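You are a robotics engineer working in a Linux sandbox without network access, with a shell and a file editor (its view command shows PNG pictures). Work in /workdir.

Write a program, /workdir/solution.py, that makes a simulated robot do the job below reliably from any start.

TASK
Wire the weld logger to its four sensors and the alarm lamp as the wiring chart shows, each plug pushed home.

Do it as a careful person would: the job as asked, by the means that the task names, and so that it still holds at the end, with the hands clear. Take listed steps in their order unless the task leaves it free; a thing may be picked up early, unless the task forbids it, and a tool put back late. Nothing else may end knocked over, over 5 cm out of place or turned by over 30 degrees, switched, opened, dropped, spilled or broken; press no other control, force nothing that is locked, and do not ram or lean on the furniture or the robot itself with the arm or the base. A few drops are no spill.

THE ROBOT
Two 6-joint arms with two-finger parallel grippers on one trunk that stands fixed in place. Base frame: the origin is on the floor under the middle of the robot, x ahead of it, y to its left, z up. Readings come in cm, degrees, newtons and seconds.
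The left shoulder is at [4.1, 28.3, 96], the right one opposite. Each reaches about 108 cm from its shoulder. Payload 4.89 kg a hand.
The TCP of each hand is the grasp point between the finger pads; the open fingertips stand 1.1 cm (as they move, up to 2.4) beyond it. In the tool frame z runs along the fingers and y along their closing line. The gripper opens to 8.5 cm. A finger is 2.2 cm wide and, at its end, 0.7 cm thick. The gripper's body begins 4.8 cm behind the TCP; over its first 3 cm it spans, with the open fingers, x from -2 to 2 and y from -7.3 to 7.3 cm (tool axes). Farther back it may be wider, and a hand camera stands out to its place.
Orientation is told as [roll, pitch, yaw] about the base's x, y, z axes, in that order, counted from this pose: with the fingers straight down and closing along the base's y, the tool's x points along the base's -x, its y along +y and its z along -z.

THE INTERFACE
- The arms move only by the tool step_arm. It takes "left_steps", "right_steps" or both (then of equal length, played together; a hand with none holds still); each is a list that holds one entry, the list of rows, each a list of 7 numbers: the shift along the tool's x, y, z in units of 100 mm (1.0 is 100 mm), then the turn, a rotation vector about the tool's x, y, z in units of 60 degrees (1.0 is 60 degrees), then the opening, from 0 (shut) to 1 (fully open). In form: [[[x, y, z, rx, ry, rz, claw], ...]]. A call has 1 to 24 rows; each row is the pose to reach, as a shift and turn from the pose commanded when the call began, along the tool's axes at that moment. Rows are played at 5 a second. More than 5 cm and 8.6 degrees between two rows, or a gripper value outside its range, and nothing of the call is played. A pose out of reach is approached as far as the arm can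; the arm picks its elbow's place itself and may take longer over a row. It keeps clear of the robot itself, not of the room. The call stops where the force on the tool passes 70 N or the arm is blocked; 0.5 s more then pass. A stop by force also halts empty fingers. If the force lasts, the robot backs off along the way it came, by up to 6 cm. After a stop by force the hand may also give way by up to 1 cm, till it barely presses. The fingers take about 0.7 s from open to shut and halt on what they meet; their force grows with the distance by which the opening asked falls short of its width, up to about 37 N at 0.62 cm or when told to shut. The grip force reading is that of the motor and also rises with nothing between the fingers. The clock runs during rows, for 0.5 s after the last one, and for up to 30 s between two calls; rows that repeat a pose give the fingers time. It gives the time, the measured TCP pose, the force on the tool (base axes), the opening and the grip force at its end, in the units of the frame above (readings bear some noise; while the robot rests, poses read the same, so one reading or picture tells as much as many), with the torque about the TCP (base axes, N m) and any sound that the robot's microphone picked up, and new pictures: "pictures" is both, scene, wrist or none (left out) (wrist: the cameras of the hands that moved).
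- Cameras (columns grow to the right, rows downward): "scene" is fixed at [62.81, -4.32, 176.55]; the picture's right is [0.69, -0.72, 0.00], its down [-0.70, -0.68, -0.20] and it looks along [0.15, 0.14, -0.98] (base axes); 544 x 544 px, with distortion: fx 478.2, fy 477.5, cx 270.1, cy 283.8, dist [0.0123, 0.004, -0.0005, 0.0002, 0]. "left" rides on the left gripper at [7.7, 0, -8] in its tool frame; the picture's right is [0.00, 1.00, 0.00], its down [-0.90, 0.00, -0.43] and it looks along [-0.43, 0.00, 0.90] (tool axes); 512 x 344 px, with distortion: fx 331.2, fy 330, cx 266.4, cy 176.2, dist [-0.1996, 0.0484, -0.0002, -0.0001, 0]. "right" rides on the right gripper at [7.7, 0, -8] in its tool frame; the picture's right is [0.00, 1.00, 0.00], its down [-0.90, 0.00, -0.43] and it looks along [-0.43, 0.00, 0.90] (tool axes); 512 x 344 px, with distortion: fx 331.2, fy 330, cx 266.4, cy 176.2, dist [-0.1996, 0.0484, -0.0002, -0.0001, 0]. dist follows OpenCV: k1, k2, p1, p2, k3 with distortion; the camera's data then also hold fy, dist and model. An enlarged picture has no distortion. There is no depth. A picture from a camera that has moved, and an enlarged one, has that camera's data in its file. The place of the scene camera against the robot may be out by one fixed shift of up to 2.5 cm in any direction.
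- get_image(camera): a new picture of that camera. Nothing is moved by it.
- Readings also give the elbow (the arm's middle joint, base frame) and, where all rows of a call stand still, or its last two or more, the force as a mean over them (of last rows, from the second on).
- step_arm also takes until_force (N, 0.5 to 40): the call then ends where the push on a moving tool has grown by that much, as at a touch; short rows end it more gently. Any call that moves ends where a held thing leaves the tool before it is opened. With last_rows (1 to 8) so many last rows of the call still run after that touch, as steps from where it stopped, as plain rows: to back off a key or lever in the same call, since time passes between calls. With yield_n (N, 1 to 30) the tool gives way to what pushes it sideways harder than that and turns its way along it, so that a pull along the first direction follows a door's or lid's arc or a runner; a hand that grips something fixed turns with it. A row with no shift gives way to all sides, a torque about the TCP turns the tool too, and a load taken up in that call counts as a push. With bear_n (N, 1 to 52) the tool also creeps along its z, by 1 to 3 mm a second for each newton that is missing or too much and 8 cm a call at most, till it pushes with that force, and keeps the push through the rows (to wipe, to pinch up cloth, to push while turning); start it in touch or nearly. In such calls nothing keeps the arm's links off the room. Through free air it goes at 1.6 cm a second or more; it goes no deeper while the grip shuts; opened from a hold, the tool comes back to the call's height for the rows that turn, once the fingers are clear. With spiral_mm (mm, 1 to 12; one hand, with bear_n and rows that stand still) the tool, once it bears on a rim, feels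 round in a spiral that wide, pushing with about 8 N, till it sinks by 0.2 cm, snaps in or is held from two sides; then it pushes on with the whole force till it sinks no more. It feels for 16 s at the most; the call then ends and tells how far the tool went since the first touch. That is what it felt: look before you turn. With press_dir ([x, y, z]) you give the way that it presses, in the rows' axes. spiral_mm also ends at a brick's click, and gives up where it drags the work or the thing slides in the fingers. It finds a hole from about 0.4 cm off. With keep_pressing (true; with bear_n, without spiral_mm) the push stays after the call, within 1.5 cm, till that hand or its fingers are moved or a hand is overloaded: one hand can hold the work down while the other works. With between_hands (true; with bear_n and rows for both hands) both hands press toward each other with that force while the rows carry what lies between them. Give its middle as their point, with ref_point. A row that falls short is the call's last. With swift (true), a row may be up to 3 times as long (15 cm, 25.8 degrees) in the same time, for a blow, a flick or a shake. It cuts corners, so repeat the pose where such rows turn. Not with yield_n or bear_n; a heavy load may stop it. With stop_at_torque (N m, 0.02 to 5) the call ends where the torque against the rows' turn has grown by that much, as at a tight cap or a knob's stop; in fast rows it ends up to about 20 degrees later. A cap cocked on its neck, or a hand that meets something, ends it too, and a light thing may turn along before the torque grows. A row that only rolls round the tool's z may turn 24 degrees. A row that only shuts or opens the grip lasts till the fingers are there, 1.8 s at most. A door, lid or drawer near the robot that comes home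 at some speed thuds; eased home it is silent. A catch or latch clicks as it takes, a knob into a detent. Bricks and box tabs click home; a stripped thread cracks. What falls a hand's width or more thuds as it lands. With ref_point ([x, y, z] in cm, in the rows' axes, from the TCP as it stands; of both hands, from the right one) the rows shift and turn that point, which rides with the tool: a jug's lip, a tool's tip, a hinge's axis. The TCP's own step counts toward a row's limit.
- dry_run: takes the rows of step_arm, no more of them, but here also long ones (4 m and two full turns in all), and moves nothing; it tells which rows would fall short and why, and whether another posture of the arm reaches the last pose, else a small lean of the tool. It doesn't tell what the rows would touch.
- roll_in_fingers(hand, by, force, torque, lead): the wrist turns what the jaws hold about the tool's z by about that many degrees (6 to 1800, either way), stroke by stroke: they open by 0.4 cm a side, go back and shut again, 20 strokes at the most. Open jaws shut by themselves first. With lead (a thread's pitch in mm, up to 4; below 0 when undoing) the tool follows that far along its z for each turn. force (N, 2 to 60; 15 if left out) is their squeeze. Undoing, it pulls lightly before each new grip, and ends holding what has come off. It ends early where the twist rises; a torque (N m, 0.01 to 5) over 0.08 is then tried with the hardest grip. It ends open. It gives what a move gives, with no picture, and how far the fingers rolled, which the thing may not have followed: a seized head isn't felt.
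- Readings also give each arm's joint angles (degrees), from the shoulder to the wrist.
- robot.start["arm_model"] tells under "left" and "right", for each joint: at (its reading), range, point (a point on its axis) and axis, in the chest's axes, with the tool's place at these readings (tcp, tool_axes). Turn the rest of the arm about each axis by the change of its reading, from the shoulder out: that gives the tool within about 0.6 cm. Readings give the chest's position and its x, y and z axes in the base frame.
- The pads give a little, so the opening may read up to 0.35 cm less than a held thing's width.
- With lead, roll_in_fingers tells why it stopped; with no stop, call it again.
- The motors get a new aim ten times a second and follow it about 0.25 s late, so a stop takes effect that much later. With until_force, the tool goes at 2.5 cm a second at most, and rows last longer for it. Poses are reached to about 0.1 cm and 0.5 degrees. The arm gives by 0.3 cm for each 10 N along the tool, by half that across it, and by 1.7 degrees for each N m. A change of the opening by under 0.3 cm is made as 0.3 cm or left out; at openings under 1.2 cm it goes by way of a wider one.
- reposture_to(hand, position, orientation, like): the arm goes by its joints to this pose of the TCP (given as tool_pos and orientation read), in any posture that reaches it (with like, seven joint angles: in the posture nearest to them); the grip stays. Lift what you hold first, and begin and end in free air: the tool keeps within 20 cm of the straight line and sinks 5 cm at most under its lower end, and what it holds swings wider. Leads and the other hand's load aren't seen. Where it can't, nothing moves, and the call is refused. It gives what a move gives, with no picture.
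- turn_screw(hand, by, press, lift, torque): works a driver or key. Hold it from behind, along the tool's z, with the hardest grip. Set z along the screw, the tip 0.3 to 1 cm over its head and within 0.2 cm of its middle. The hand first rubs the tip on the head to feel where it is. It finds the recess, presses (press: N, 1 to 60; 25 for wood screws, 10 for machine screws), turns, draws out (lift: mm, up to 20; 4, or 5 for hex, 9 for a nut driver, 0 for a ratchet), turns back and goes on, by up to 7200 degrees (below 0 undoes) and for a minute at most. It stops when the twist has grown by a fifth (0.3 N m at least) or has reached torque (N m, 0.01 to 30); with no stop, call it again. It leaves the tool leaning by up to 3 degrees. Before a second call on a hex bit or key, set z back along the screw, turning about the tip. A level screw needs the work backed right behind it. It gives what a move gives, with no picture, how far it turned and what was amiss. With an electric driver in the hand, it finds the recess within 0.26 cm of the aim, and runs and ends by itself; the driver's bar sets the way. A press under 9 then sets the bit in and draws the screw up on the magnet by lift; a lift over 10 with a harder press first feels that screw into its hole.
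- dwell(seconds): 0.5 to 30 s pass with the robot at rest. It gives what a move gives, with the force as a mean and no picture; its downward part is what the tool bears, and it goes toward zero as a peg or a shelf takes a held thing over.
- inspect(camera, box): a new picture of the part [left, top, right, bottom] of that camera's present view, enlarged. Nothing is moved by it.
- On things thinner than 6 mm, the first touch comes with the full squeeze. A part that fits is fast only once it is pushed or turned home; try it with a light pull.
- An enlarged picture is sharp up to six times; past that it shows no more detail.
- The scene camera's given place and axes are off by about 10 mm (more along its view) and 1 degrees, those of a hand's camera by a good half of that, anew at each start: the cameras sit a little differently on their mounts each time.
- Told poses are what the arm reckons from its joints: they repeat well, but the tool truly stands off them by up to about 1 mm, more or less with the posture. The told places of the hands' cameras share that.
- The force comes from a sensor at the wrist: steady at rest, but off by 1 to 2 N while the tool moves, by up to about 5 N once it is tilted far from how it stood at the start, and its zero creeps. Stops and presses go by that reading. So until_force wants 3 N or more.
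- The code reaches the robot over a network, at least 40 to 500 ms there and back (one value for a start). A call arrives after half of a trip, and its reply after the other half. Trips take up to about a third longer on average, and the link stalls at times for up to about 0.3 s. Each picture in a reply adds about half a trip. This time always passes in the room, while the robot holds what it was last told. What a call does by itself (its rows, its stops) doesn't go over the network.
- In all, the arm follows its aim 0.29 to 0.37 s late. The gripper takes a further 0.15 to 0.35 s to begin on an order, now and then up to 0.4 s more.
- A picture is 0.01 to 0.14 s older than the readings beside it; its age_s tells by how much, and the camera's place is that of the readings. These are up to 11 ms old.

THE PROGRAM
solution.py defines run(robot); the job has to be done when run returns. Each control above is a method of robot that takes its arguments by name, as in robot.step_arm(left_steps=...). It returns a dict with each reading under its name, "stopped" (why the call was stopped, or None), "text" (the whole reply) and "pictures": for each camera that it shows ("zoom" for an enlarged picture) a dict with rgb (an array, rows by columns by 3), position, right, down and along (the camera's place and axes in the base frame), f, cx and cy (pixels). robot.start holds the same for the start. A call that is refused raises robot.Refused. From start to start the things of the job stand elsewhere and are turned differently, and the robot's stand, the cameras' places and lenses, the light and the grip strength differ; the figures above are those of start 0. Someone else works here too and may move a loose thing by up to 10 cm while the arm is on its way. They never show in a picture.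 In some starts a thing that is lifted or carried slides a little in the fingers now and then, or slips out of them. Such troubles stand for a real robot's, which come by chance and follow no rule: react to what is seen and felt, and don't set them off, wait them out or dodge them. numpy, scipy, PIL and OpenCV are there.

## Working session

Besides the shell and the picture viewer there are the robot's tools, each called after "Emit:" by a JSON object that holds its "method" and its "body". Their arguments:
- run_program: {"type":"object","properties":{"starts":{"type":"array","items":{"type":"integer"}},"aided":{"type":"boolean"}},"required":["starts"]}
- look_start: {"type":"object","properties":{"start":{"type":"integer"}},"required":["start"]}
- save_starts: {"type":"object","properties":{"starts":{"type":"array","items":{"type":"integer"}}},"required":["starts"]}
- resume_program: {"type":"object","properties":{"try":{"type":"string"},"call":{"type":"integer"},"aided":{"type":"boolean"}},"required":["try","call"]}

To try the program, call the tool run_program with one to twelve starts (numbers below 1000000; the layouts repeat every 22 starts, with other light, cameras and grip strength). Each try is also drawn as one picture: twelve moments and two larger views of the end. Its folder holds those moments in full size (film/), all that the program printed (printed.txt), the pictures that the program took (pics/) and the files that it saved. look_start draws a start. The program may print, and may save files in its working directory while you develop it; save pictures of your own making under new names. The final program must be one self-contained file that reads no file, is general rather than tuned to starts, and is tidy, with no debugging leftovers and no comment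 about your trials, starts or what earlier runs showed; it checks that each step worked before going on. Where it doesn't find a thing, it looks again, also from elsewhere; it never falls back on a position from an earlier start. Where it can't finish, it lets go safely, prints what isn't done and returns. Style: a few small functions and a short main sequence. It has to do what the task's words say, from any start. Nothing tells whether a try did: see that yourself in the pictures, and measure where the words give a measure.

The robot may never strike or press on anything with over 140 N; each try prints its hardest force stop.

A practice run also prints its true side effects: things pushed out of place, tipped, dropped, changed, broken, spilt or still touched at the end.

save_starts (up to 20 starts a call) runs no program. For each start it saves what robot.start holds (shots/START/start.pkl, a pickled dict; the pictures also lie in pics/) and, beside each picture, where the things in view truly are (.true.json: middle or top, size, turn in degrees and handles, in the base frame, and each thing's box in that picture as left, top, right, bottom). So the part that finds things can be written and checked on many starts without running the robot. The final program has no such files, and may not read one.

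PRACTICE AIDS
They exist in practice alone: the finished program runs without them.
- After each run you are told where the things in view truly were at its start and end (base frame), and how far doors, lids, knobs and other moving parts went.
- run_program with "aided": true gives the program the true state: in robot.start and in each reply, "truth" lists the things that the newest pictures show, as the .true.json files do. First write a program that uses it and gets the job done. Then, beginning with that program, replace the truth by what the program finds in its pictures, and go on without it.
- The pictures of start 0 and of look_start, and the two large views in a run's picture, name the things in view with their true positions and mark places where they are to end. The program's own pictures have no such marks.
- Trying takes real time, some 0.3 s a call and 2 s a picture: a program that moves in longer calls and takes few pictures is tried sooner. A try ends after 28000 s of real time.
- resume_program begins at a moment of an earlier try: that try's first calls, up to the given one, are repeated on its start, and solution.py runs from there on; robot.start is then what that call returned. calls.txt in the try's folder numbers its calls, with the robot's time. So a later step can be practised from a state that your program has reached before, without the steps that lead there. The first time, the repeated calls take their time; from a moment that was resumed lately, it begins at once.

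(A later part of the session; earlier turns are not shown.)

Emit:
{"method": "run_program", "body": {"starts": [310,311,312,313,314,315,316,317,318,319,320]}}

```text
start 310: the program ran to its end; ended at 1240 s after 526 calls; force stops 0; side effects: none; picture: runs/045_start310/film.png
truly, at the start (base frame, cm): red lead middle [60.7, 28.8, 74.4]; red plug middle [61.1, 12.1, 74.7], turned 160.0 degrees; red plug middle [64.3, 12.9, 74.7], turned -169.0 degrees; blue lead middle [72.7, 14.7, 74.5]; blue plug middle [73.2, -1.5, 74.7], turned 12.0 degrees; blue plug middle [77.1, -1.1, 74.7], turned 167.0 degrees; green lead middle [68.2, 22.9, 74.4]; green plug middle [75.3, 7.8, 74.7], turned -154.0 degrees; green plug middle [78.5, 10.1, 74.7], turned -149.0 degrees; yellow lead middle [63.6, -26.9, 74.3]; yellow plug middle [61.4, -10.5, 74.7], turned 11.0 degrees; yellow plug middle [65.4, -10.4, 74.7], turned 65.0 degrees; white lead middle [83.6, -35.8, 74.3]; white plug middle [79.9, -21.7, 74.7], turned 77.0 degrees; white plug middle [83.1, -19.2, 74.7], turned 47.0 degrees
truly, at the end (base frame, cm): red lead middle [72.0, 15.8, 76.1]; red plug middle [84.2, 32.0, 77.6], turned 94.0 degrees; red plug middle [84.2, -0.5, 77.6], turned 92.0 degrees; blue lead middle [69.7, 7.6, 75.5]; blue plug middle [84.2, -8.5, 77.5], turned 92.0 degrees; blue plug middle [84.2, 22.5, 77.5], turned -101.0 degrees; green lead middle [69.4, 8.9, 75.8]; green plug middle [84.2, 13.0, 77.6], turned -92.0 degrees; green plug middle [84.2, 3.5, 77.6], turned 90.0 degrees; yellow lead middle [69.3, -20.3, 75.6]; yellow plug middle [84.2, -22.0, 77.6], turned -93.0 degrees; yellow plug middle [84.2, -12.5, 77.6], turned -53.0 degrees; white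 lead middle [69.8, -16.3, 75.4]; white plug middle [84.2, -4.5, 77.6], turned -86.0 degrees; white plug middle [84.2, -31.5, 77.6], turned -76.0 degrees
home 10 calls 526

start 311: the program ran to its end; ended at 954 s after 341 calls; force stops 0; side effects: none; picture: runs/045_start311/film.png
truly, at the start (base frame, cm): red lead middle [61.5, 32.8, 74.3]; red plug middle [63.3, 16.3, 74.7], turned -174.0 degrees; red plug middle [67.2, 17.2, 74.7], turned 177.0 degrees; blue lead middle [74.9, 17.1, 74.3]; blue plug middle [71.9, 2.6, 74.7], turned -25.0 degrees; blue plug middle [75.3, 0.5, 74.7], turned 80.0 degrees; green lead middle [83.2, 26.9, 74.3]; green plug middle [78.5, 12.0, 74.7], turned -16.0 degrees; green plug middle [82.0, 10.1, 74.7], turned -18.0 degrees; yellow lead middle [61.3, -21.5, 74.3]; yellow plug middle [64.7, -5.2, 74.7], turned -18.0 degrees; yellow plug middle [68.5, -6.5, 74.7], turned -18.0 degrees; white lead middle [80.1, -29.0, 74.3]; white plug middle [76.8, -13.5, 74.7], turned 41.0 degrees; white plug middle [80.6, -12.2, 74.7], turned 25.0 degrees
truly, at the end (base frame, cm): red lead middle [73.1, 15.5, 75.5]; red plug middle [84.2, 32.0, 77.6], turned -140.0 degrees; red plug middle [84.2, -0.5, 77.5], turned -109.0 degrees; blue lead middle [72.3, 6.8, 75.5]; blue plug middle [84.2, 22.5, 77.6], turned 106.0 degrees; blue plug middle [84.2, -8.5, 77.5], turned 95.0 degrees; green lead middle [69.0, 10.4, 75.2]; green plug middle [84.2, 13.0, 77.6], turned 108.0 degrees; green plug middle [84.2, 3.5, 77.6], turned -98.0 degrees; yellow lead middle [68.6, -18.3, 75.2]; yellow plug middle [84.2, -22.0, 77.5], turned -82.0 degrees; yellow plug middle [84.2, -12.5, 77.6], turned 77.0 degrees; white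 lead middle [78.0, -18.3, 75.9]; white plug middle [84.2, -4.5, 77.6], turned -33.0 degrees; white plug middle [84.2, -31.5, 77.6], turned 85.0 degrees
home 10 calls 341

start 312: the program ran to its end; ended at 927 s after 330 calls; force stops 0; side effects: none; picture: runs/045_start312/film.png
truly, at the start (base frame, cm): red lead middle [69.1, 19.7, 74.3]; red plug middle [66.8, 3.3, 74.7], turned 80.0 degrees; red plug middle [70.8, 3.2, 74.7], turned 162.0 degrees; blue lead middle [83.6, 8.2, 74.4]; blue plug middle [77.4, -6.3, 74.7], turned -1.0 degrees; blue plug middle [81.2, -8.9, 74.7], turned -16.0 degrees; green lead middle [86.0, 18.6, 74.4]; green plug middle [83.4, 2.0, 74.7], turned 175.0 degrees; green plug middle [89.7, 2.4, 74.7], turned 169.0 degrees; yellow lead middle [78.1, -44.2, 74.5]; yellow plug middle [69.3, -30.2, 74.7], turned -144.0 degrees; yellow plug middle [74.3, -28.4, 74.7], turned -162.0 degrees; white lead middle [85.4, -36.7, 74.3]; white plug middle [79.2, -21.5, 74.7], turned -163.0 degrees; white plug middle [83.3, -20.1, 74.7], turned 30.0 degrees
truly, at the end (base frame, cm): red lead middle [77.4, 5.7, 75.6]; red plug middle [89.2, 22.0, 77.6], turned 96.0 degrees; red plug middle [89.2, -10.4, 77.6], turned -94.0 degrees; blue lead middle [84.3, 2.2, 77.3]; blue plug middle [89.2, 12.5, 77.6], turned 90.0 degrees; blue plug middle [89.2, -18.5, 77.6], turned -90.0 degrees; green lead middle [73.8, 0.2, 75.2]; green plug middle [89.2, 3.1, 77.5], turned -154.0 degrees; green plug middle [89.2, -6.5, 77.6], turned 94.0 degrees; yellow lead middle [82.3, -36.7, 75.4]; yellow plug middle [89.2, -32.0, 77.6], turned 92.0 degrees; yellow plug middle [89.2, -22.5, 77.6], turned -90.0 degrees; white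 lead middle [84.3, -27.5, 76.0]; white plug middle [89.2, -14.5, 77.6], turned -90.0 degrees; white plug middle [89.2, -41.5, 77.6], turned -77.0 degrees
home 10 calls 330

start 313: the program ran to its end; ended at 1043 s after 380 calls; force stops 0; side effects: none; picture: runs/045_start313/film.png
truly, at the start (base frame, cm): red lead middle [69.4, 32.8, 74.4]; red plug middle [61.9, 17.8, 74.7], turned 145.0 degrees; red plug middle [65.0, 17.2, 74.7], turned 163.0 degrees; blue lead middle [71.4, 25.0, 74.4]; blue plug middle [67.5, 9.2, 74.7], turned 166.0 degrees; blue plug middle [71.1, 8.2, 74.7], turned 173.0 degrees; green lead middle [84.3, 36.3, 74.3]; green plug middle [80.1, 22.0, 74.7], turned -24.0 degrees; green plug middle [83.3, 19.6, 74.7], turned -10.0 degrees; yellow lead middle [65.1, -16.7, 74.3]; yellow plug middle [64.2, -0.2, 74.7], turned 6.0 degrees; yellow plug middle [68.3, -0.4, 74.7], turned 60.0 degrees; white lead middle [79.9, -28.1, 74.3]; white plug middle [75.2, -12.9, 74.7], turned 46.0 degrees; white plug middle [78.9, -11.3, 74.7], turned 30.0 degrees
truly, at the end (base frame, cm): red lead middle [73.1, 20.7, 75.8]; red plug middle [84.2, 37.0, 77.6], turned 92.0 degrees; red plug middle [84.2, 4.5, 77.6], turned 110.0 degrees; blue lead middle [77.0, 12.8, 76.2]; blue plug middle [84.2, -3.5, 77.5], turned 96.0 degrees; blue plug middle [84.2, 27.4, 77.6], turned 96.0 degrees; green lead middle [70.1, 18.3, 75.5]; green plug middle [84.2, 18.0, 77.6], turned 119.0 degrees; green plug middle [84.2, 8.5, 77.6], turned 102.0 degrees; yellow lead middle [78.8, -2.7, 77.5]; yellow plug middle [84.2, -7.5, 77.6], turned -64.0 degrees; yellow plug middle [84.2, -17.0, 77.6], turned 89.0 degrees; white lead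 middle [76.4, -4.4, 76.5]; white plug middle [84.2, 0.6, 77.6], turned 67.0 degrees; white plug middle [84.2, -26.5, 77.6], turned -87.0 degrees
home 10 calls 380

start 314: the program ran to its end; ended at 800 s after 303 calls; force stops 0; side effects: none; picture: runs/045_start314/film.png
truly, at the start (base frame, cm): red lead middle [73.4, 14.4, 74.3]; red plug middle [71.1, -2.4, 74.7], turned 40.0 degrees; red plug middle [75.1, -1.6, 74.7], turned 21.0 degrees; blue lead middle [57.4, 20.4, 72.3]; blue plug middle [64.3, 5.7, 74.8], turned -142.0 degrees; blue plug middle [67.7, 8.2, 74.7], turned -143.0 degrees; green lead middle [74.8, 26.4, 74.4]; green plug middle [79.7, 9.8, 74.8], turned -147.0 degrees; green plug middle [83.9, 13.4, 74.7], turned 22.0 degrees; yellow lead middle [62.0, -31.9, 74.3]; yellow plug middle [64.4, -15.4, 74.7], turned 6.0 degrees; yellow plug middle [68.3, -16.6, 74.7], turned -10.0 degrees; white lead middle [72.1, -29.1, 74.3]; white plug middle [76.0, -13.1, 74.7], turned 156.0 degrees; white plug middle [79.7, -14.3, 74.7], turned 14.0 degrees
truly, at the end (base frame, cm): red lead middle [72.5, 12.5, 76.3]; red plug middle [84.2, -0.5, 77.6], turned 96.0 degrees; red plug middle [84.2, 32.0, 77.6], turned -104.0 degrees; blue lead middle [71.9, 8.4, 76.5]; blue plug middle [84.2, 22.5, 77.6], turned -90.0 degrees; blue plug middle [84.2, -8.5, 77.5], turned -98.0 degrees; green lead middle [72.5, 12.3, 77.0]; green plug middle [84.2, 13.0, 77.6], turned -90.0 degrees; green plug middle [84.2, 3.5, 77.6], turned 92.0 degrees; yellow lead middle [69.0, -19.9, 75.3]; yellow plug middle [84.2, -22.0, 77.6], turned -77.0 degrees; yellow plug middle [84.2, -12.5, 77.6], turned -69.0 degrees; white lead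 middle [69.5, -17.7, 75.3]; white plug middle [84.2, -4.5, 77.5], turned -52.0 degrees; white plug middle [84.2, -31.5, 77.6], turned 39.0 degrees
home 10 calls 303

start 315: the program ran to its end; ended at 940 s after 381 calls; force stops 0; side effects: none; picture: runs/045_start315/film.png
truly, at the start (base frame, cm): red lead middle [61.2, 15.3, 74.4]; red plug middle [61.2, -1.1, 74.7], turned -176.0 degrees; red plug middle [63.7, -1.0, 74.7], turned -171.0 degrees; blue lead middle [67.9, 8.7, 74.3]; blue plug middle [74.2, -6.5, 74.7], turned 28.0 degrees; blue plug middle [77.7, -4.8, 74.7], turned 41.0 degrees; green lead middle [72.3, 21.8, 74.3]; green plug middle [76.5, 5.7, 74.7], turned 62.0 degrees; green plug middle [80.2, 7.2, 74.7], turned 36.0 degrees; yellow lead middle [62.5, -31.4, 74.3]; yellow plug middle [63.8, -14.8, 74.7], turned -1.0 degrees; yellow plug middle [67.7, -15.6, 74.7], turned 53.0 degrees; white lead middle [78.9, -36.2, 74.3]; white plug middle [78.5, -19.6, 74.7], turned 30.0 degrees; white plug middle [82.4, -20.0, 74.7], turned 10.0 degrees
truly, at the end (base frame, cm): red lead middle [73.1, 10.8, 76.1]; red plug middle [84.2, -5.4, 77.6], turned 88.0 degrees; red plug middle [84.2, 27.0, 77.5], turned -130.0 degrees; blue lead middle [72.4, 2.2, 75.3]; blue plug middle [84.2, 17.5, 77.6], turned 101.0 degrees; blue plug middle [84.2, -13.5, 77.6], turned 99.0 degrees; green lead middle [71.8, 11.1, 75.0]; green plug middle [84.2, -1.5, 77.6], turned -100.0 degrees; green plug middle [84.2, 8.0, 77.5], turned 110.0 degrees; yellow lead middle [68.5, -23.0, 75.5]; yellow plug middle [84.2, -26.9, 77.5], turned 35.0 degrees; yellow plug middle [84.2, -17.5, 77.5], turned 79.0 degrees; white lead middle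 [71.1, -23.0, 75.5]; white plug middle [84.2, -36.5, 77.5], turned -14.0 degrees; white plug middle [84.2, -9.5, 77.6], turned -81.0 degrees
home 10 calls 381

start 316: the program ran to its end; ended at 909 s after 323 calls; force stops 0; side effects: none; picture: runs/045_start316/film.png
truly, at the start (base frame, cm): red lead middle [71.5, 25.2, 74.6]; red plug middle [69.1, 8.3, 74.7], turned 172.0 degrees; red plug middle [72.2, 9.7, 74.7], turned -164.0 degrees; blue lead middle [68.8, 35.1, 74.3]; blue plug middle [67.9, 18.6, 74.7], turned 119.0 degrees; blue plug middle [72.2, 18.7, 74.7], turned 4.0 degrees; green lead middle [80.5, 24.1, 74.3]; green plug middle [78.3, 8.0, 74.7], turned 2.0 degrees; green plug middle [82.3, 7.4, 74.7], turned -2.0 degrees; yellow lead middle [59.5, -17.5, 74.0]; yellow plug middle [62.1, -1.1, 74.7], turned -16.0 degrees; yellow plug middle [66.0, -2.2, 74.7], turned -16.0 degrees; white lead middle [81.1, -21.9, 74.3]; white plug middle [75.6, -7.0, 74.7], turned 52.0 degrees; white plug middle [79.1, -5.2, 74.7], turned 35.0 degrees
truly, at the end (base frame, cm): red lead middle [73.2, 26.8, 76.0]; red plug middle [84.2, 42.0, 77.6], turned -85.0 degrees; red plug middle [84.2, 9.5, 77.6], turned -84.0 degrees; blue lead middle [71.9, 17.7, 75.7]; blue plug middle [84.2, 32.5, 77.6], turned -93.0 degrees; blue plug middle [84.2, 1.5, 77.6], turned -92.0 degrees; green lead middle [69.1, 20.3, 75.3]; green plug middle [84.2, 23.0, 77.6], turned -100.0 degrees; green plug middle [84.2, 13.5, 77.6], turned 91.0 degrees; yellow lead middle [72.6, -13.8, 75.5]; yellow plug middle [84.2, -12.0, 77.6], turned -89.0 degrees; yellow plug middle [84.2, -2.5, 77.5], turned -80.0 degrees; white lead middle [76.7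, -12.4, 75.2]; white plug middle [84.2, -21.5, 77.5], turned -69.0 degrees; white plug middle [84.2, 5.5, 77.6], turned -88.0 degrees
home 10 calls 323

start 317: the program ran to its end; ended at 910 s after 327 calls; force stops 0; side effects: none; picture: runs/045_start317/film.png
truly, at the start (base frame, cm): red lead middle [67.0, 25.7, 74.4]; red plug middle [61.4, 9.9, 74.8], turned 176.0 degrees; red plug middle [65.8, 9.3, 74.8], turned 176.0 degrees; blue lead middle [69.7, 13.7, 74.4]; blue plug middle [76.3, -1.5, 74.7], turned -149.0 degrees; blue plug middle [79.7, 0.5, 74.7], turned -150.0 degrees; green lead middle [70.4, 15.0, 74.5]; green plug middle [66.7, -0.9, 74.7], turned 58.0 degrees; green plug middle [70.1, 1.1, 74.7], turned 48.0 degrees; yellow lead middle [63.2, -26.0, 74.3]; yellow plug middle [63.6, -9.4, 74.7], turned 12.0 degrees; yellow plug middle [67.6, -9.9, 74.7], turned 152.0 degrees; white lead middle [70.3, -29.2, 74.3]; white plug middle [74.3, -13.0, 74.7], turned -11.0 degrees; white plug middle [78.0, -14.5, 74.7], turned -14.0 degrees
truly, at the end (base frame, cm): red lead middle [72.9, 15.3, 75.4]; red plug middle [84.2, 32.0, 77.6], turned -92.0 degrees; red plug middle [84.2, -0.5, 77.6], turned -99.0 degrees; blue lead middle [75.0, 8.5, 76.1]; blue plug middle [84.2, -8.5, 77.6], turned 94.0 degrees; blue plug middle [84.2, 22.5, 77.6], turned 92.0 degrees; green lead middle [71.0, 14.6, 75.4]; green plug middle [84.2, 13.0, 77.6], turned 119.0 degrees; green plug middle [84.2, 3.5, 77.6], turned -124.0 degrees; yellow lead middle [68.6, -18.0, 75.4]; yellow plug middle [84.2, -22.0, 77.6], turned 43.0 degrees; yellow plug middle [84.2, -12.5, 77.6], turned -80.0 degrees; white lead middle [70.2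, -19.0, 75.4]; white plug middle [84.2, -4.5, 77.5], turned -11.0 degrees; white plug middle [84.2, -31.5, 77.6], turned -84.0 degrees
home 10 calls 327

start 318: the program ran to its end; ended at 993 s after 357 calls; force stops 0; side effects: none; picture: runs/045_start318/film.png
truly, at the start (base frame, cm): red lead middle [67.4, 20.0, 74.3]; red plug middle [64.5, 5.3, 74.7], turned -6.0 degrees; red plug middle [68.0, 3.3, 74.7], turned 133.0 degrees; blue lead middle [72.1, 31.7, 74.4]; blue plug middle [70.0, 14.4, 74.7], turned 4.0 degrees; blue plug middle [72.6, 16.3, 74.7], turned 169.0 degrees; green lead middle [73.3, 21.3, 74.8]; green plug middle [75.0, 7.4, 74.7], turned 170.0 degrees; green plug middle [78.5, 4.4, 74.7], turned 16.0 degrees; yellow lead middle [59.6, -21.8, 74.1]; yellow plug middle [61.2, -5.3, 74.7], turned -13.0 degrees; yellow plug middle [65.1, -6.2, 74.7], turned -13.0 degrees; white lead middle [82.3, -21.3, 74.3]; white plug middle [76.4, -6.7, 74.7], turned 59.0 degrees; white plug middle [79.8, -4.7, 74.7], turned 38.0 degrees
truly, at the end (base frame, cm): red lead middle [72.9, 20.6, 76.0]; red plug middle [84.2, 37.0, 77.6], turned 101.0 degrees; red plug middle [84.2, 4.5, 77.5], turned 129.0 degrees; blue lead middle [70.3, 13.0, 75.4]; blue plug middle [84.2, -3.5, 77.6], turned 117.0 degrees; blue plug middle [84.2, 27.5, 77.6], turned 96.0 degrees; green lead middle [70.1, 17.6, 75.5]; green plug middle [84.2, 8.5, 77.6], turned 84.0 degrees; green plug middle [84.2, 18.0, 77.6], turned 88.0 degrees; yellow lead middle [68.7, -12.7, 75.3]; yellow plug middle [84.2, -17.0, 77.6], turned -89.0 degrees; yellow plug middle [84.2, -7.5, 77.6], turned 79.0 degrees; white lead middle [71.6, -13.5, 75.5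]; white plug middle [84.2, -26.5, 77.6], turned 78.0 degrees; white plug middle [84.2, 0.5, 77.6], turned 66.0 degrees
home 10 calls 357

start 319: the program ran to its end; ended at 866 s after 347 calls; force stops 0; side effects: none; picture: runs/045_start319/film.png
truly, at the start (base frame, cm): red lead middle [63.8, 21.8, 73.0]; red plug middle [65.9, 5.6, 74.8], turned -160.0 degrees; red plug middle [70.2, 6.9, 74.7], turned -161.0 degrees; blue lead middle [61.2, 9.7, 70.2]; blue plug middle [67.5, -3.4, 74.8], turned 26.0 degrees; blue plug middle [70.8, -1.1, 74.9], turned 172.0 degrees; green lead middle [81.3, 5.1, 74.3]; green plug middle [77.5, -11.1, 74.7], turned 33.0 degrees; green plug middle [81.5, -11.6, 74.7], turned 9.0 degrees; yellow lead middle [71.9, -46.2, 74.3]; yellow plug middle [72.2, -29.6, 74.7], turned 2.0 degrees; yellow plug middle [76.2, -30.2, 74.7], turned 57.0 degrees; white lead middle [80.2, -37.8, 74.3]; white plug middle [81.2, -21.3, 74.7], turned 25.0 degrees; white plug middle [85.1, -22.0, 74.7], turned 6.0 degrees
truly, at the end (base frame, cm): red lead middle [76.8, 6.2, 75.3]; red plug middle [89.2, 22.1, 77.6], turned -90.0 degrees; red plug middle [89.2, -10.4, 77.5], turned -105.0 degrees; blue lead middle [77.2, -2.8, 75.8]; blue plug middle [89.2, 12.5, 77.6], turned 89.0 degrees; blue plug middle [89.2, -18.4, 77.6], turned -91.0 degrees; green lead middle [78.3, -4.6, 75.6]; green plug middle [89.2, 3.0, 77.6], turned 81.0 degrees; green plug middle [89.2, -6.5, 77.6], turned -107.0 degrees; yellow lead middle [73.1, -28.9, 75.4]; yellow plug middle [89.2, -22.4, 77.6], turned -91.0 degrees; yellow plug middle [89.2, -32.0, 77.6], turned -82.0 degrees; white lead middle [74.4, -28.1, 75.4];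 white plug middle [89.2, -14.5, 77.6], turned 89.0 degrees; white plug middle [89.2, -41.5, 77.6], turned -90.0 degrees
home 10 calls 347

start 320: the program ran to its end; ended at 835 s after 334 calls; force stops 0; side effects: none; picture: runs/045_start320/film.png
truly, at the start (base frame, cm): red lead middle [62.2, 18.8, 74.3]; red plug middle [62.0, 2.2, 74.7], turned 21.0 degrees; red plug middle [66.0, 2.6, 74.7], turned 24.0 degrees; blue lead middle [65.5, 31.3, 74.3]; blue plug middle [69.1, 15.1, 74.7], turned 23.0 degrees; blue plug middle [72.8, 16.4, 74.7], turned 92.0 degrees; green lead middle [80.6, 23.2, 74.3]; green plug middle [79.5, 7.1, 74.7], turned 5.0 degrees; green plug middle [83.5, 6.6, 74.7], turned 1.0 degrees; yellow lead middle [67.7, -29.3, 74.3]; yellow plug middle [66.3, -12.8, 74.7], turned 8.0 degrees; yellow plug middle [70.3, -12.9, 74.7], turned 62.0 degrees; white lead middle [81.1, -27.7, 74.3]; white plug middle [75.7, -12.0, 74.7], turned 47.0 degrees; white plug middle [79.6, -11.2, 74.7], turned 28.0 degrees
truly, at the end (base frame, cm): red lead middle [72.6, 15.6, 75.8]; red plug middle [84.2, 32.0, 77.6], turned 157.0 degrees; red plug middle [84.2, -0.5, 77.6], turned 97.0 degrees; blue lead middle [69.8, 7.5, 75.7]; blue plug middle [84.2, -8.5, 77.6], turned 92.0 degrees; blue plug middle [84.2, 22.5, 77.6], turned 100.0 degrees; green lead middle [70.1, 5.6, 75.2]; green plug middle [84.2, 13.0, 77.6], turned 92.0 degrees; green plug middle [84.2, 3.5, 77.6], turned -72.0 degrees; yellow lead middle [69.5, -21.0, 75.3]; yellow plug middle [84.2, -22.0, 77.6], turned -74.0 degrees; yellow plug middle [84.2, -12.5, 77.6], turned -84.0 degrees; white lead middle [78.2, -19.9, 75.5]; white plug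 middle [84.2, -4.5, 77.6], turned -97.0 degrees; white plug middle [84.2, -31.5, 77.6], turned 78.0 degrees
home 10 calls 334
```

```bash
cd /workdir; cat dev/sum.py | head -40; python3 dev/sum.py $(ls runs | grep ^045_) | cut -c1-260
```

```text
import sys,re
args=[a for a in sys.argv[1:] if a[0]!='-']; full='-f' in sys.argv
for run in args:
    print('=====',run)
    L=open(f'/workdir/runs/{run}/log.txt').read().splitlines(); out=[]; seats=[]; last=''
    for i,l in enumerate(L):
        n=re.match(r'\s*\[(\d+)',l); n=n[1] if n else ''
        if 'survey:' in l:
            ps=re.findall(r'(\w)\(([-\d.]+),([-\d.]+),[\d.]+,([-\d]+),([\d.]+)\)',l)
            if full: out.append(f'\n[{n}] '+' '.join(f'{c}{float(x):.0f},{float(y):.0f}'+(f'?{s[1:]}' if float(s)<.3 else '') for c,x,y,a,s in ps))
            continue
        m=re.search(r'(choose|look_at_plug|look_at_lead): Hold\((\w+) (\w) (\w+) \[\s*(\S+)\s+([^\s\]]+)\s*\] sc(\S+) ang\[\s*(\S+)\s+(\S+)\s+([^\s\]]+)\s*\] w(\S+) s(\S+) z\S+ -> (.*) c(\S+)\)',l)
        if m:
            t=f"{m[2]} {m[3]} {m[4][0]}{float(m[5]):.0f},{float(m[6]):.0f}"+(f" ln{m[10]}" if m[2]=='side' and float(m[10]) else '')+(f" s{m[12]}" if m[2]=='side' and abs(float(m[12])+.7)>.3 else '')+(f" >{m[13][:4]}" if m[13]!='None' else '')+f" c{m[14]}"+(f" sc{m[7]}" if float(m[7])<.6 else '')
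            if m[1]=='choose': last=t
            if m[1]!='choose' or m[2]=='fish': out.append(f'\n{n} {t}')
            continue
        if re.search(r'look_at_(plug|lead): None',l): out.append(f'\n{n} {last} NOTSEEN'); continue
        m=re.search(r'outline tip \[\s*(\S+)\s+(\S+)\s+([^\s\]]+)\s*\] rise (\S+) sc (\S+)',l)
        if m:
            if float(m[3])==0 and float(m[4])==0: seats.append(f'{float(m[1]):.2f}/{float(m[2]):.2f}/{m[5][1:]}')
            elif abs(float(m[3]))>.25 or abs(float(m[4]))>4 or float(m[5])<.55: out.append(f' fit({float(m[1]):.1f},{float(m[3]):.1f},r{float(m[4]):.0f},{m[5][1:]})')
            continue
        if 'look_at_seats' in l: out.append(f'\n{n} SEATS '+' '.join(seats)+' OUT:'+l.split(':')[1]); seats=[]; continue
        if 'stop=' in l:
            fn=l.split()[1]; 
            if 'heard' in l and 'snap' not in l: out.append(f' [{n} {fn} '+re.search(r"heard: ([^']*)",l)[1]+']')
            if 'snap' in l: out.append(' snap'+('' if fn in('plug_in','press_again') else f'[{n} {fn}]'))
            elif 'left the tool' in l: out.append(f' [{n} {fn} LOST]')
            elif 'stop= ' not in l and fn not in ('take','lay_down','is_fast'): out.append(f' [{n} {fn} '+('F' if 'force on' in l else l.split('stop=')[1][:40])+']')
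            continue
        if 'take: None' in l: out.append(' MISS'+re.sub(r' z .*','',L[i+1]).replace('   width ','')); continue
        if 'free_spot' in l: out.append(' to'+re.sub(r'\s+',' ',l.split(':')[1])[:-5]); continue
        if 'is_fast' in l: out.append(' fast:'+l.split(': ')[1][0]); continue
        if 'plug_in: False' in l: out.append(' NOTIN'); continue
        if 'press_again:' in l: out.append(' pressed')
    print(''.join(out))
===== 045_start310

28 side l r61,12 ln7. s0.2 >CURR c1.2 snap
43 end r w83,-19 c4.0 to [-7.32 1.9
56 lead8 l g78,9 c4.2 sc0.43 to [-7.89 2.59
72 lead7 l g72,8 c4.0 sc0.57 to [ 9.69 13.11
85 end l g80,21 c3.6 to [-4.14 -0.2
98 lead6 l g79,18 c3.8 sc0.58 to [-5.38 4.
111 end l g76,21 c4.5 sc0.56 to [-1.97 -3.7
124 side l b80,10 s-1.8 >VOLT c0.9 snap
139 side l g74,17 s-0.1 >GAS  c3.2 to [-5.83 -0.9
152 side l g68,16 >GAS  c0.0 snap
171 side r y61,-10 >WIRE c0.0 snap
189 lead4 l g83,14 c8.5 sc0.35
197 side r w76,-17 >ALAR c0.0 snap
216 side r w77,-20 s-0.1 >C c0.2 [224 plug_in F] [227 plug_in F] [230 plug_in F] fit(0.5,-0.1,r7,.73) snap
244 side l r63,9 >B c0.0 snap
264 side r b83,6 ln13. s-1.5 >D c2.4 snap
282 lead8 l g83,13 c6.1 sc0.38 to [-13.62 15.89
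299 side r y74,-12 >E c0.0 snap
326 end l g76,23 c5.8 sc0.50 [330 take LOST] MISS[6.48, 3.52, 6.44, 6.44]
340 end l g77,22 c7.1 sc0.55 to [-7.39 5.4 [345 carry LOST]
368 lead12 l g76,23 c6.9 sc0.37 to [-4.25 18.
381 side l g67,43 >A c0.0 fit(0.1,0.5,r15,.71) snap
406 SEATS 0.09/0.06/.67 0.22/0.00/.49 0.13/0.04/.50 0.21/0.02/.45 0.23/0.01/.53 0.18/0.10/.52 0.16/0.03/.62 0.09/0.23/.54 0.21/0.09/.55 0.25/0.07/.47 0.17/0.02/.51 OUT:  CURRENT  VOLTAGE  GAS FLOW  A  B  C  D  E  WIRE SPEED  ALARM [412 press_again F] pressed [
502 SEATS 0.22/0.03/.49 0.16/0.03/.50 0.22/0.02/.44 0.24/0.05/.54 0.19/0.06/.52 0.16/0.03/.61 0.14/0.10/.55 0.19/0.08/.55 0.23/0.16/.47 0.16/0.06/.52 OUT:  WIRE SPEED [508 press_again F] pressed
525 SEATS 0.18/0.04/.49 0.14/0.05/.50 0.21/0.01/.45 0.24/0.04/.54 0.17/0.05/.52 0.14/0.02/.61 0.12/0.10/.57 0.17/0.08/.55 0.24/0.09/.47 0.18/0.05/.52 OUT: 
===== 045_start311

28 side l r63,16 >CURR c0.0 snap
44 side r y65,-5 >WIRE c0.0 snap
59 end l g82,10 c3.3 to [-11.19 1.21
72 side r w81,-12 ln-7. s0.2 >ALAR c1.2 snap
87 side l r65,14 >B c0.0 snap
103 side r w77,-13 >C c0.0 snap
120 side r y68,-4 >E c0.0 snap
135 side l b72,3 >VOLT c0.1 snap
150 side l g79,11 >GAS  c0.2 snap
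166 side l g63,19 >A c0.5 snap
182 end l b75,3 c6.9 sc0.54 to [-5.42 -1.6
196 side r b74,3 s-0.1 >D c3.3 fit(0.2,0.5,r4,.70) snap
221 SEATS 0.18/0.02/.58 0.19/0.05/.60 0.19/0.01/.51 0.16/-0.02/.59 -0.04/0.17/.52 0.15/0.02/.66 0.13/0.06/.62 0.13/0.06/.58 0.15/-0.14/.46 0.18/0.05/.54 OUT:  CURRENT  VOLTAGE  GAS FLOW  A  B  C  D  E  WIRE SPEED  ALARM [227 press_again F] pressed [235 press_a
317 SEATS 0.18/0.03/.60 0.16/0.06/.59 0.20/0.01/.51 0.20/0.04/.59 0.06/-0.03/.54 0.18/0.05/.66 0.14/0.08/.62 0.18/0.09/.58 0.20/0.06/.52 0.20/0.05/.54 OUT:  B [323 press_again F] pressed
340 SEATS 0.18/0.02/.60 0.15/0.03/.58 0.21/0.01/.52 0.20/0.04/.59 0.10/0.01/.53 0.19/0.07/.64 0.16/0.09/.63 0.19/0.10/.56 0.20/0.05/.52 0.20/0.03/.54 OUT: 
===== 045_start312

28 side l r67,3 >CURR c0.0 snap
43 end l g90,2 c3.9 to [-14.31 4.
56 side r y69,-30 >WIRE c0.0 snap
71 side r w83,-20 >ALAR c0.0 snap
87 end r b82,-10 c3.3 [91 take LOST] to [-6.86 1.2
101 side l b80,-10 >VOLT c0.0 snap
116 side l g83,2 >GAS  c0.1 snap
131 side r w79,-21 s-0.1 >C c0.2 fit(-0.3,0.9,r27,.63) NOTIN to [-5.17 -1.6
147 side r b72,-4 >D c0.2 snap
162 side r w72,-22 >C c0.0 snap
178 side r y81,-26 >E c0.0 fit(-0.1,0.4,r6,.79) snap
194 side r r71,6 s-1.2 >B c0.3 snap
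211 side r g72,2 s-0.1 >A c0.2 snap
236 SEATS 0.19/-0.01/.63 0.22/0.01/.52 0.19/-0.00/.56 0.15/0.05/.62 0.14/0.02/.56 0.16/0.04/.70 0.15/0.07/.65 0.17/0.06/.60 0.23/0.05/.56 0.19/0.02/.58 OUT:  CURRENT  VOLTAGE  GAS FLOW  A  B  C  D  E  WIRE SPEED  ALARM [242 press_again F] pressed [250 press_ag
329 SEATS 0.20/0.02/.64 0.22/0.04/.52 0.13/-0.01/.55 0.21/0.03/.61 0.16/0.04/.57 0.17/0.02/.70 0.16/0.04/.64 0.16/0.05/.60 0.23/0.06/.55 0.21/0.05/.58 OUT: 
===== 045_start313

28 side l r62,18 ln7. >CURR c1.0 snap
43 end l g83,20 c4.0 to [-7.51 -2.3
57 side r y64,-0 >E c0.0 snap
72 side r w79,-12 >ALAR c0.1 snap
88 side r y75,2 >WIRE c0.0 snap
103 side l r66,17 s-0.1 >B c2.0 snap
119 side r b63,0 ln7. s-1.5 >D c2.4 snap
134 side r w75,-16 s-1.8 >C c1.1 sc0.59 MISS[2.69, 2.69, 2.69, 2.69]
143 side r w74,-18 >C c0.0 snap
159 side l g76,17 >A c0.0 snap
175 lead5 l g83,11 c3.8 sc0.46 to [-8.16 4.
188 side l g76,16 >GAS  c0.0 snap
204 side l b67,-8 s-0.1 >VOLT c0.7 snap
229 SEATS 0.17/-0.01/.62 0.19/-0.11/.55 0.18/0.01/.57 0.22/0.03/.67 0.17/0.01/.58 0.14/0.27/.50 0.09/0.07/.62 0.17/0.16/.51 0.11/0.08/.51 0.16/0.05/.54 OUT:  CURRENT  VOLTAGE  GAS FLOW  A  B  C  D  E  WIRE SPEED  ALARM [235 press_again F] pressed [243 press_ag
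325 SEATS 0.19/-0.01/.65 0.21/-0.23/.48 0.18/-0.01/.57 0.21/0.03/.68 0.19/-0.09/.52 0.17/0.11/.66 0.12/0.05/.61 0.22/0.02/.54 0.19/0.05/.51 0.15/0.06/.55 OUT:  VOLTAGE  B [331 press_again F] pressed [339 press_again F] pressed
356 SEATS 0.19/0.00/.65 0.19/-0.22/.50 0.18/0.00/.56 0.22/0.03/.65 0.16/-0.09/.52 0.16/0.15/.66 0.12/0.07/.62 0.21/0.03/.55 0.19/0.04/.51 0.16/0.04/.54 OUT:  VOLTAGE [362 press_again F] pressed
379 SEATS 0.17/0.00/.65 0.16/-0.15/.54 0.17/-0.03/.57 0.20/0.03/.67 0.16/-0.11/.52 0.15/0.14/.65 0.12/0.07/.61 0.20/0.03/.56 0.19/0.03/.51 0.15/0.03/.53 OUT: 
===== 045_start314

28 side l b64,6 >VOLT c0.0 snap
43 side r y64,-16 >WIRE c0.0 snap
58 side r w80,-14 >ALAR c0.1 snap
73 lead11 l g84,13 c4.7 sc0.59 to [-7.44 22.21
86 side l g84,44 >A c0.0 snap
101 side l g83,15 >GAS  c0.0 snap
117 side l r75,-2 >CURR c0.0 fit(-0.1,0.3,r4,.82) snap
132 side r w74,-16 >C c0.0 snap
148 side r y78,-8 >E c0.0 snap
164 side l r72,1 >B c0.0 snap
181 side r b68,6 >D c0.0 snap
206 SEATS 0.20/-0.00/.60 0.21/0.02/.62 0.19/0.00/.56 0.21/0.02/.63 0.18/0.04/.61 0.14/0.03/.70 0.12/0.09/.65 0.18/0.08/.60 0.21/0.03/.55 0.17/0.06/.59 OUT:  CURRENT  VOLTAGE  GAS FLOW  A  B  C  D  E  WIRE SPEED  ALARM [212 press_again F] pressed [220 press_aga
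302 SEATS 0.16/-0.04/.60 0.17/-0.02/.60 0.20/0.03/.56 0.21/0.01/.62 0.16/0.01/.60 0.11/0.01/.71 0.12/0.08/.68 0.15/0.05/.61 0.23/0.01/.55 0.19/-0.01/.57 OUT: 
===== 045_start315

28 lead2 l r61,-1 c3.3 sc0.58 to [ 7.34 -3.
42 side l r64,-3 >CURR c0.0 snap
57 end r w82,-20 c3.2 to [-7.93 1.9
70 side r y64,-15 >WIRE c0.0 snap
86 end l b78,-5 c3.7 to [-5.61 -1.6
101 side l b76,-5 >VOLT c0.0 snap
116 side r w78,-19 >ALAR c0.0 snap
131 side l g80,7 s-1.2 >GAS  c0.3 snap
146 side l g77,6 >A c0.1 snap
161 side r y72,-16 >E c0.0 snap
177 side r b73,-4 >D c0.3 snap
192 side r w72,-23 s-0.1 >C c2.7 sc0.59 to [-4.07 0.5
205 side r w67,-22 >C c0.0 [210 carry LOST]
217 side r w72,-14 >C c0.0 snap
233 end l r68,2 c3.2 MISS[6.45, 5.61, 6.48, 6.48]
244 side l r68,1 s1.0 c5.0 to [-0.3 -7.2
259 side r r68,-5 >B c0.0 snap
284 SEATS 0.18/0.01/.55 0.21/0.00/.56 0.08/-0.02/.49 0.18/0.03/.56 0.19/0.03/.52 0.17/0.02/.61 0.14/0.09/.56 0.11/-0.12/.51 0.20/0.03/.48 0.15/0.06/.52 OUT:  CURRENT  VOLTAGE  GAS FLOW  A  B  C  D  E  WIRE SPEED  ALARM [290 press_again F] pressed [298 press_ag
380 SEATS 0.13/0.01/.57 0.15/0.01/.56 0.12/0.01/.51 0.19/0.03/.55 0.19/0.09/.53 0.16/0.07/.60 0.13/0.09/.55 0.09/0.15/.54 0.17/0.09/.49 0.14/0.11/.53 OUT: 
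===== 045_start316

28 side r y62,-1 >WIRE c0.0 snap
44 end l g82,7 c3.2 to [-6.12 -5.1
58 side r w76,-7 >ALAR c0.0 snap
73 side l b68,19 >VOLT c0.2 snap
89 end l g76,2 c3.2 to [-4.23 -0.2
104 side l g78,4 >GAS  c0.0 snap
120 side l r64,10 >CURR c0.0 snap
135 side r w79,-5 >C c0.3 snap
152 side l y68,-4 >E c0.0 snap
169 side l r70,10 s-1.2 >B c0.2 snap
186 side l g73,4 >A c0.0 snap
201 side l b66,20 >D c0.0 snap
226 SEATS 0.16/-0.02/.55 0.18/0.01/.56 0.18/0.01/.50 0.20/0.02/.56 0.18/0.06/.53 0.17/0.05/.61 0.17/0.08/.57 0.11/0.11/.57 0.24/0.07/.48 0.12/0.10/.53 OUT:  CURRENT  VOLTAGE  GAS FLOW  A  B  C  D  E  WIRE SPEED  ALARM [232 press_again F] pressed [240 press_aga
322 SEATS 0.15/0.01/.55 0.17/0.05/.56 0.17/-0.02/.49 0.20/-0.00/.56 0.17/0.05/.52 0.16/0.04/.62 0.16/0.06/.56 0.14/0.07/.56 0.22/0.04/.48 0.16/0.02/.52 OUT: 
===== 045_start317

28 side l r61,10 >CURR c0.0 snap
43 side r y63,-10 >WIRE c0.0 snap
58 side r w78,-15 >ALAR c0.0 snap
74 side l g67,-1 s-1.2 >GAS  c0.1 snap
90 side l b78,0 >VOLT c0.6 snap
106 side r b74,2 >D c0.0 snap
125 side r w73,-15 >C c0.0 snap
142 side r y74,-6 s-0.1 >E c2.8 sc0.54 snap
158 side r r69,1 >B c0.0 snap
192 lead22 l g76,3 c6.6 sc0.00 to [4.69 8.2
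205 side l g74,11 s-0.1 >A c0.6 snap
230 SEATS 0.21/-0.03/.59 0.21/-0.03/.59 0.16/-0.04/.53 0.21/-0.00/.63 0.25/0.08/.56 0.07/-0.09/.59 0.18/0.11/.60 0.22/0.03/.58 0.21/0.04/.51 0.19/0.04/.56 OUT:  CURRENT  VOLTAGE  GAS FLOW  A  B  C  D  E  WIRE SPEED  ALARM [236 press_again F] pressed [244 press
326 SEATS 0.23/0.02/.61 0.20/0.01/.59 0.18/-0.02/.57 0.21/0.00/.63 0.19/0.02/.58 0.11/0.01/.65 0.17/0.05/.62 0.20/0.04/.57 0.21/0.02/.52 0.21/-0.01/.55 OUT: 
===== 045_start318

28 side r y61,-5 >WIRE c0.0 snap
44 side l r65,5 >CURR c0.0 snap
60 end l w80,-5 c3.3 to [-4.02 3.3
75 side l g78,4 ln-7. s0.2 >GAS  c1.2 snap
91 side l g75,6 >A c0.0 snap
107 end l w76,-1 c3.7 to [-5.16 -2.3
121 side r w78,-3 >ALAR c0.0 snap
136 side r y77,-8 >E c0.0 snap
152 side r r68,4 >B c0.0 snap
172 side l w69,-5 >C c0.0 snap
191 end l b70,14 c6.8 to [-2.26 -5.1 [196 carry LOST]
204 end l b72,14 c3.7 sc0.57 to [-2.84 -6.5
220 side l b70,8 s-0.1 >VOLT c0.3 fit(-0.1,-0.2,r-15,.68) snap
235 side l b68,9 >D c0.0 snap
260 SEATS 0.16/-0.02/.59 0.12/0.03/.61 0.16/0.01/.56 0.17/0.01/.65 0.15/0.17/.53 0.17/-0.02/.63 0.14/0.06/.60 0.19/0.04/.55 0.25/0.06/.49 0.22/0.08/.52 OUT:  CURRENT  VOLTAGE  GAS FLOW  A  B  C  D  E  WIRE SPEED  ALARM [266 press_again F] pressed [274 press_ag
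356 SEATS 0.19/0.04/.63 0.18/0.07/.62 0.19/0.03/.55 0.18/0.05/.64 0.18/0.04/.55 0.17/0.02/.63 0.16/0.07/.59 0.19/0.06/.56 0.21/0.07/.50 0.16/0.08/.51 OUT: 
===== 045_start319

28 side l b67,-3 >VOLT c0.2 snap
43 side l r67,5 >CURR c0.0 snap
58 side r y76,-30 >WIRE c0.0 snap
73 side r w85,-22 >ALAR c0.1 fit(0.3,0.1,r4,.68) snap
88 side r y68,-23 >E c0.0 snap
104 side r g81,-11 >A c0.4 snap
121 side l g78,-12 >GAS  c0.1 snap
136 side r w80,-29 >C c0.1 snap
153 side r r74,4 >B c0.2 snap
170 side r b83,-2 >D c0.1 MISS[3.04, 0.0, 3.08, 3.08]
182 lead3 l b87,1 c3.5 sc0.59 to [-11.87 -9.98
196 side r b77,-5 s-0.1 >D c0.7 fit(-0.5,-0.1,r-18,.62) [204 plug_in F] [207 plug_in F] snap
227 SEATS 0.23/0.01/.58 0.20/-0.01/.57 0.26/-0.10/.45 0.24/0.04/.60 0.06/0.00/.59 0.18/0.03/.68 0.12/0.11/.63 0.19/0.04/.60 0.22/0.07/.55 0.22/0.04/.60 OUT:  CURRENT  VOLTAGE  GAS FLOW  A  B  C  D  E  WIRE SPEED  ALARM [233 press_again F] pressed [241 press_ag
323 SEATS 0.18/0.04/.57 0.17/0.03/.58 0.24/0.03/.50 0.24/0.04/.59 0.06/0.02/.60 0.15/0.02/.69 0.14/0.06/.63 0.16/0.06/.62 0.23/0.10/.54 0.23/0.06/.60 OUT:  B [329 press_again F] pressed
346 SEATS 0.16/0.04/.58 0.15/0.02/.58 0.24/0.04/.52 0.23/0.03/.60 0.11/0.04/.60 0.20/0.05/.67 0.17/0.09/.63 0.19/0.07/.61 0.22/0.07/.54 0.23/0.04/.61 OUT: 
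===== 045_start320

29 side l r62,2 >CURR c0.0 snap
44 side l b73,16 >VOLT c0.1 snap
59 end l g84,7 c3.2 to [-8.13 -0.2
73 end l w80,-11 c3.2 to [-3.5 5.4
87 side r y66,-13 >WIRE c0.0 snap
102 side l g80,7 ln7. >GAS  c1.2 snap
117 side l g73,4 >A c0.0 snap
132 side l r65,7 >B c0.0 snap
149 end l w76,-6 c3.2 to [-4.95 2.6
164 side r w71,-4 s-0.1 >ALAR c0.2 fit(-0.0,0.0,r-6,.68) snap
180 side l w72,-7 >C c0.0 snap
196 side r y72,-12 >E c0.1 snap
212 side r b68,11 >D c0.4 snap
237 SEATS 0.19/0.02/.50 0.21/0.03/.50 0.24/0.02/.45 0.24/0.03/.55 0.22/0.03/.57 0.17/-0.00/.66 0.21/0.07/.58 0.23/0.04/.58 0.24/0.03/.53 0.18/0.05/.56 OUT:  CURRENT  VOLTAGE  GAS FLOW  A  B  C  D  E  WIRE SPEED  ALARM [243 press_again F] pressed [251 press_aga
333 SEATS 0.23/0.01/.49 0.23/-0.00/.51 0.20/-0.00/.45 0.20/-0.02/.53 0.21/0.02/.56 0.17/0.01/.65 0.19/0.03/.58 0.21/0.04/.58 0.20/0.06/.53 0.19/0.05/.55 OUT: 
```

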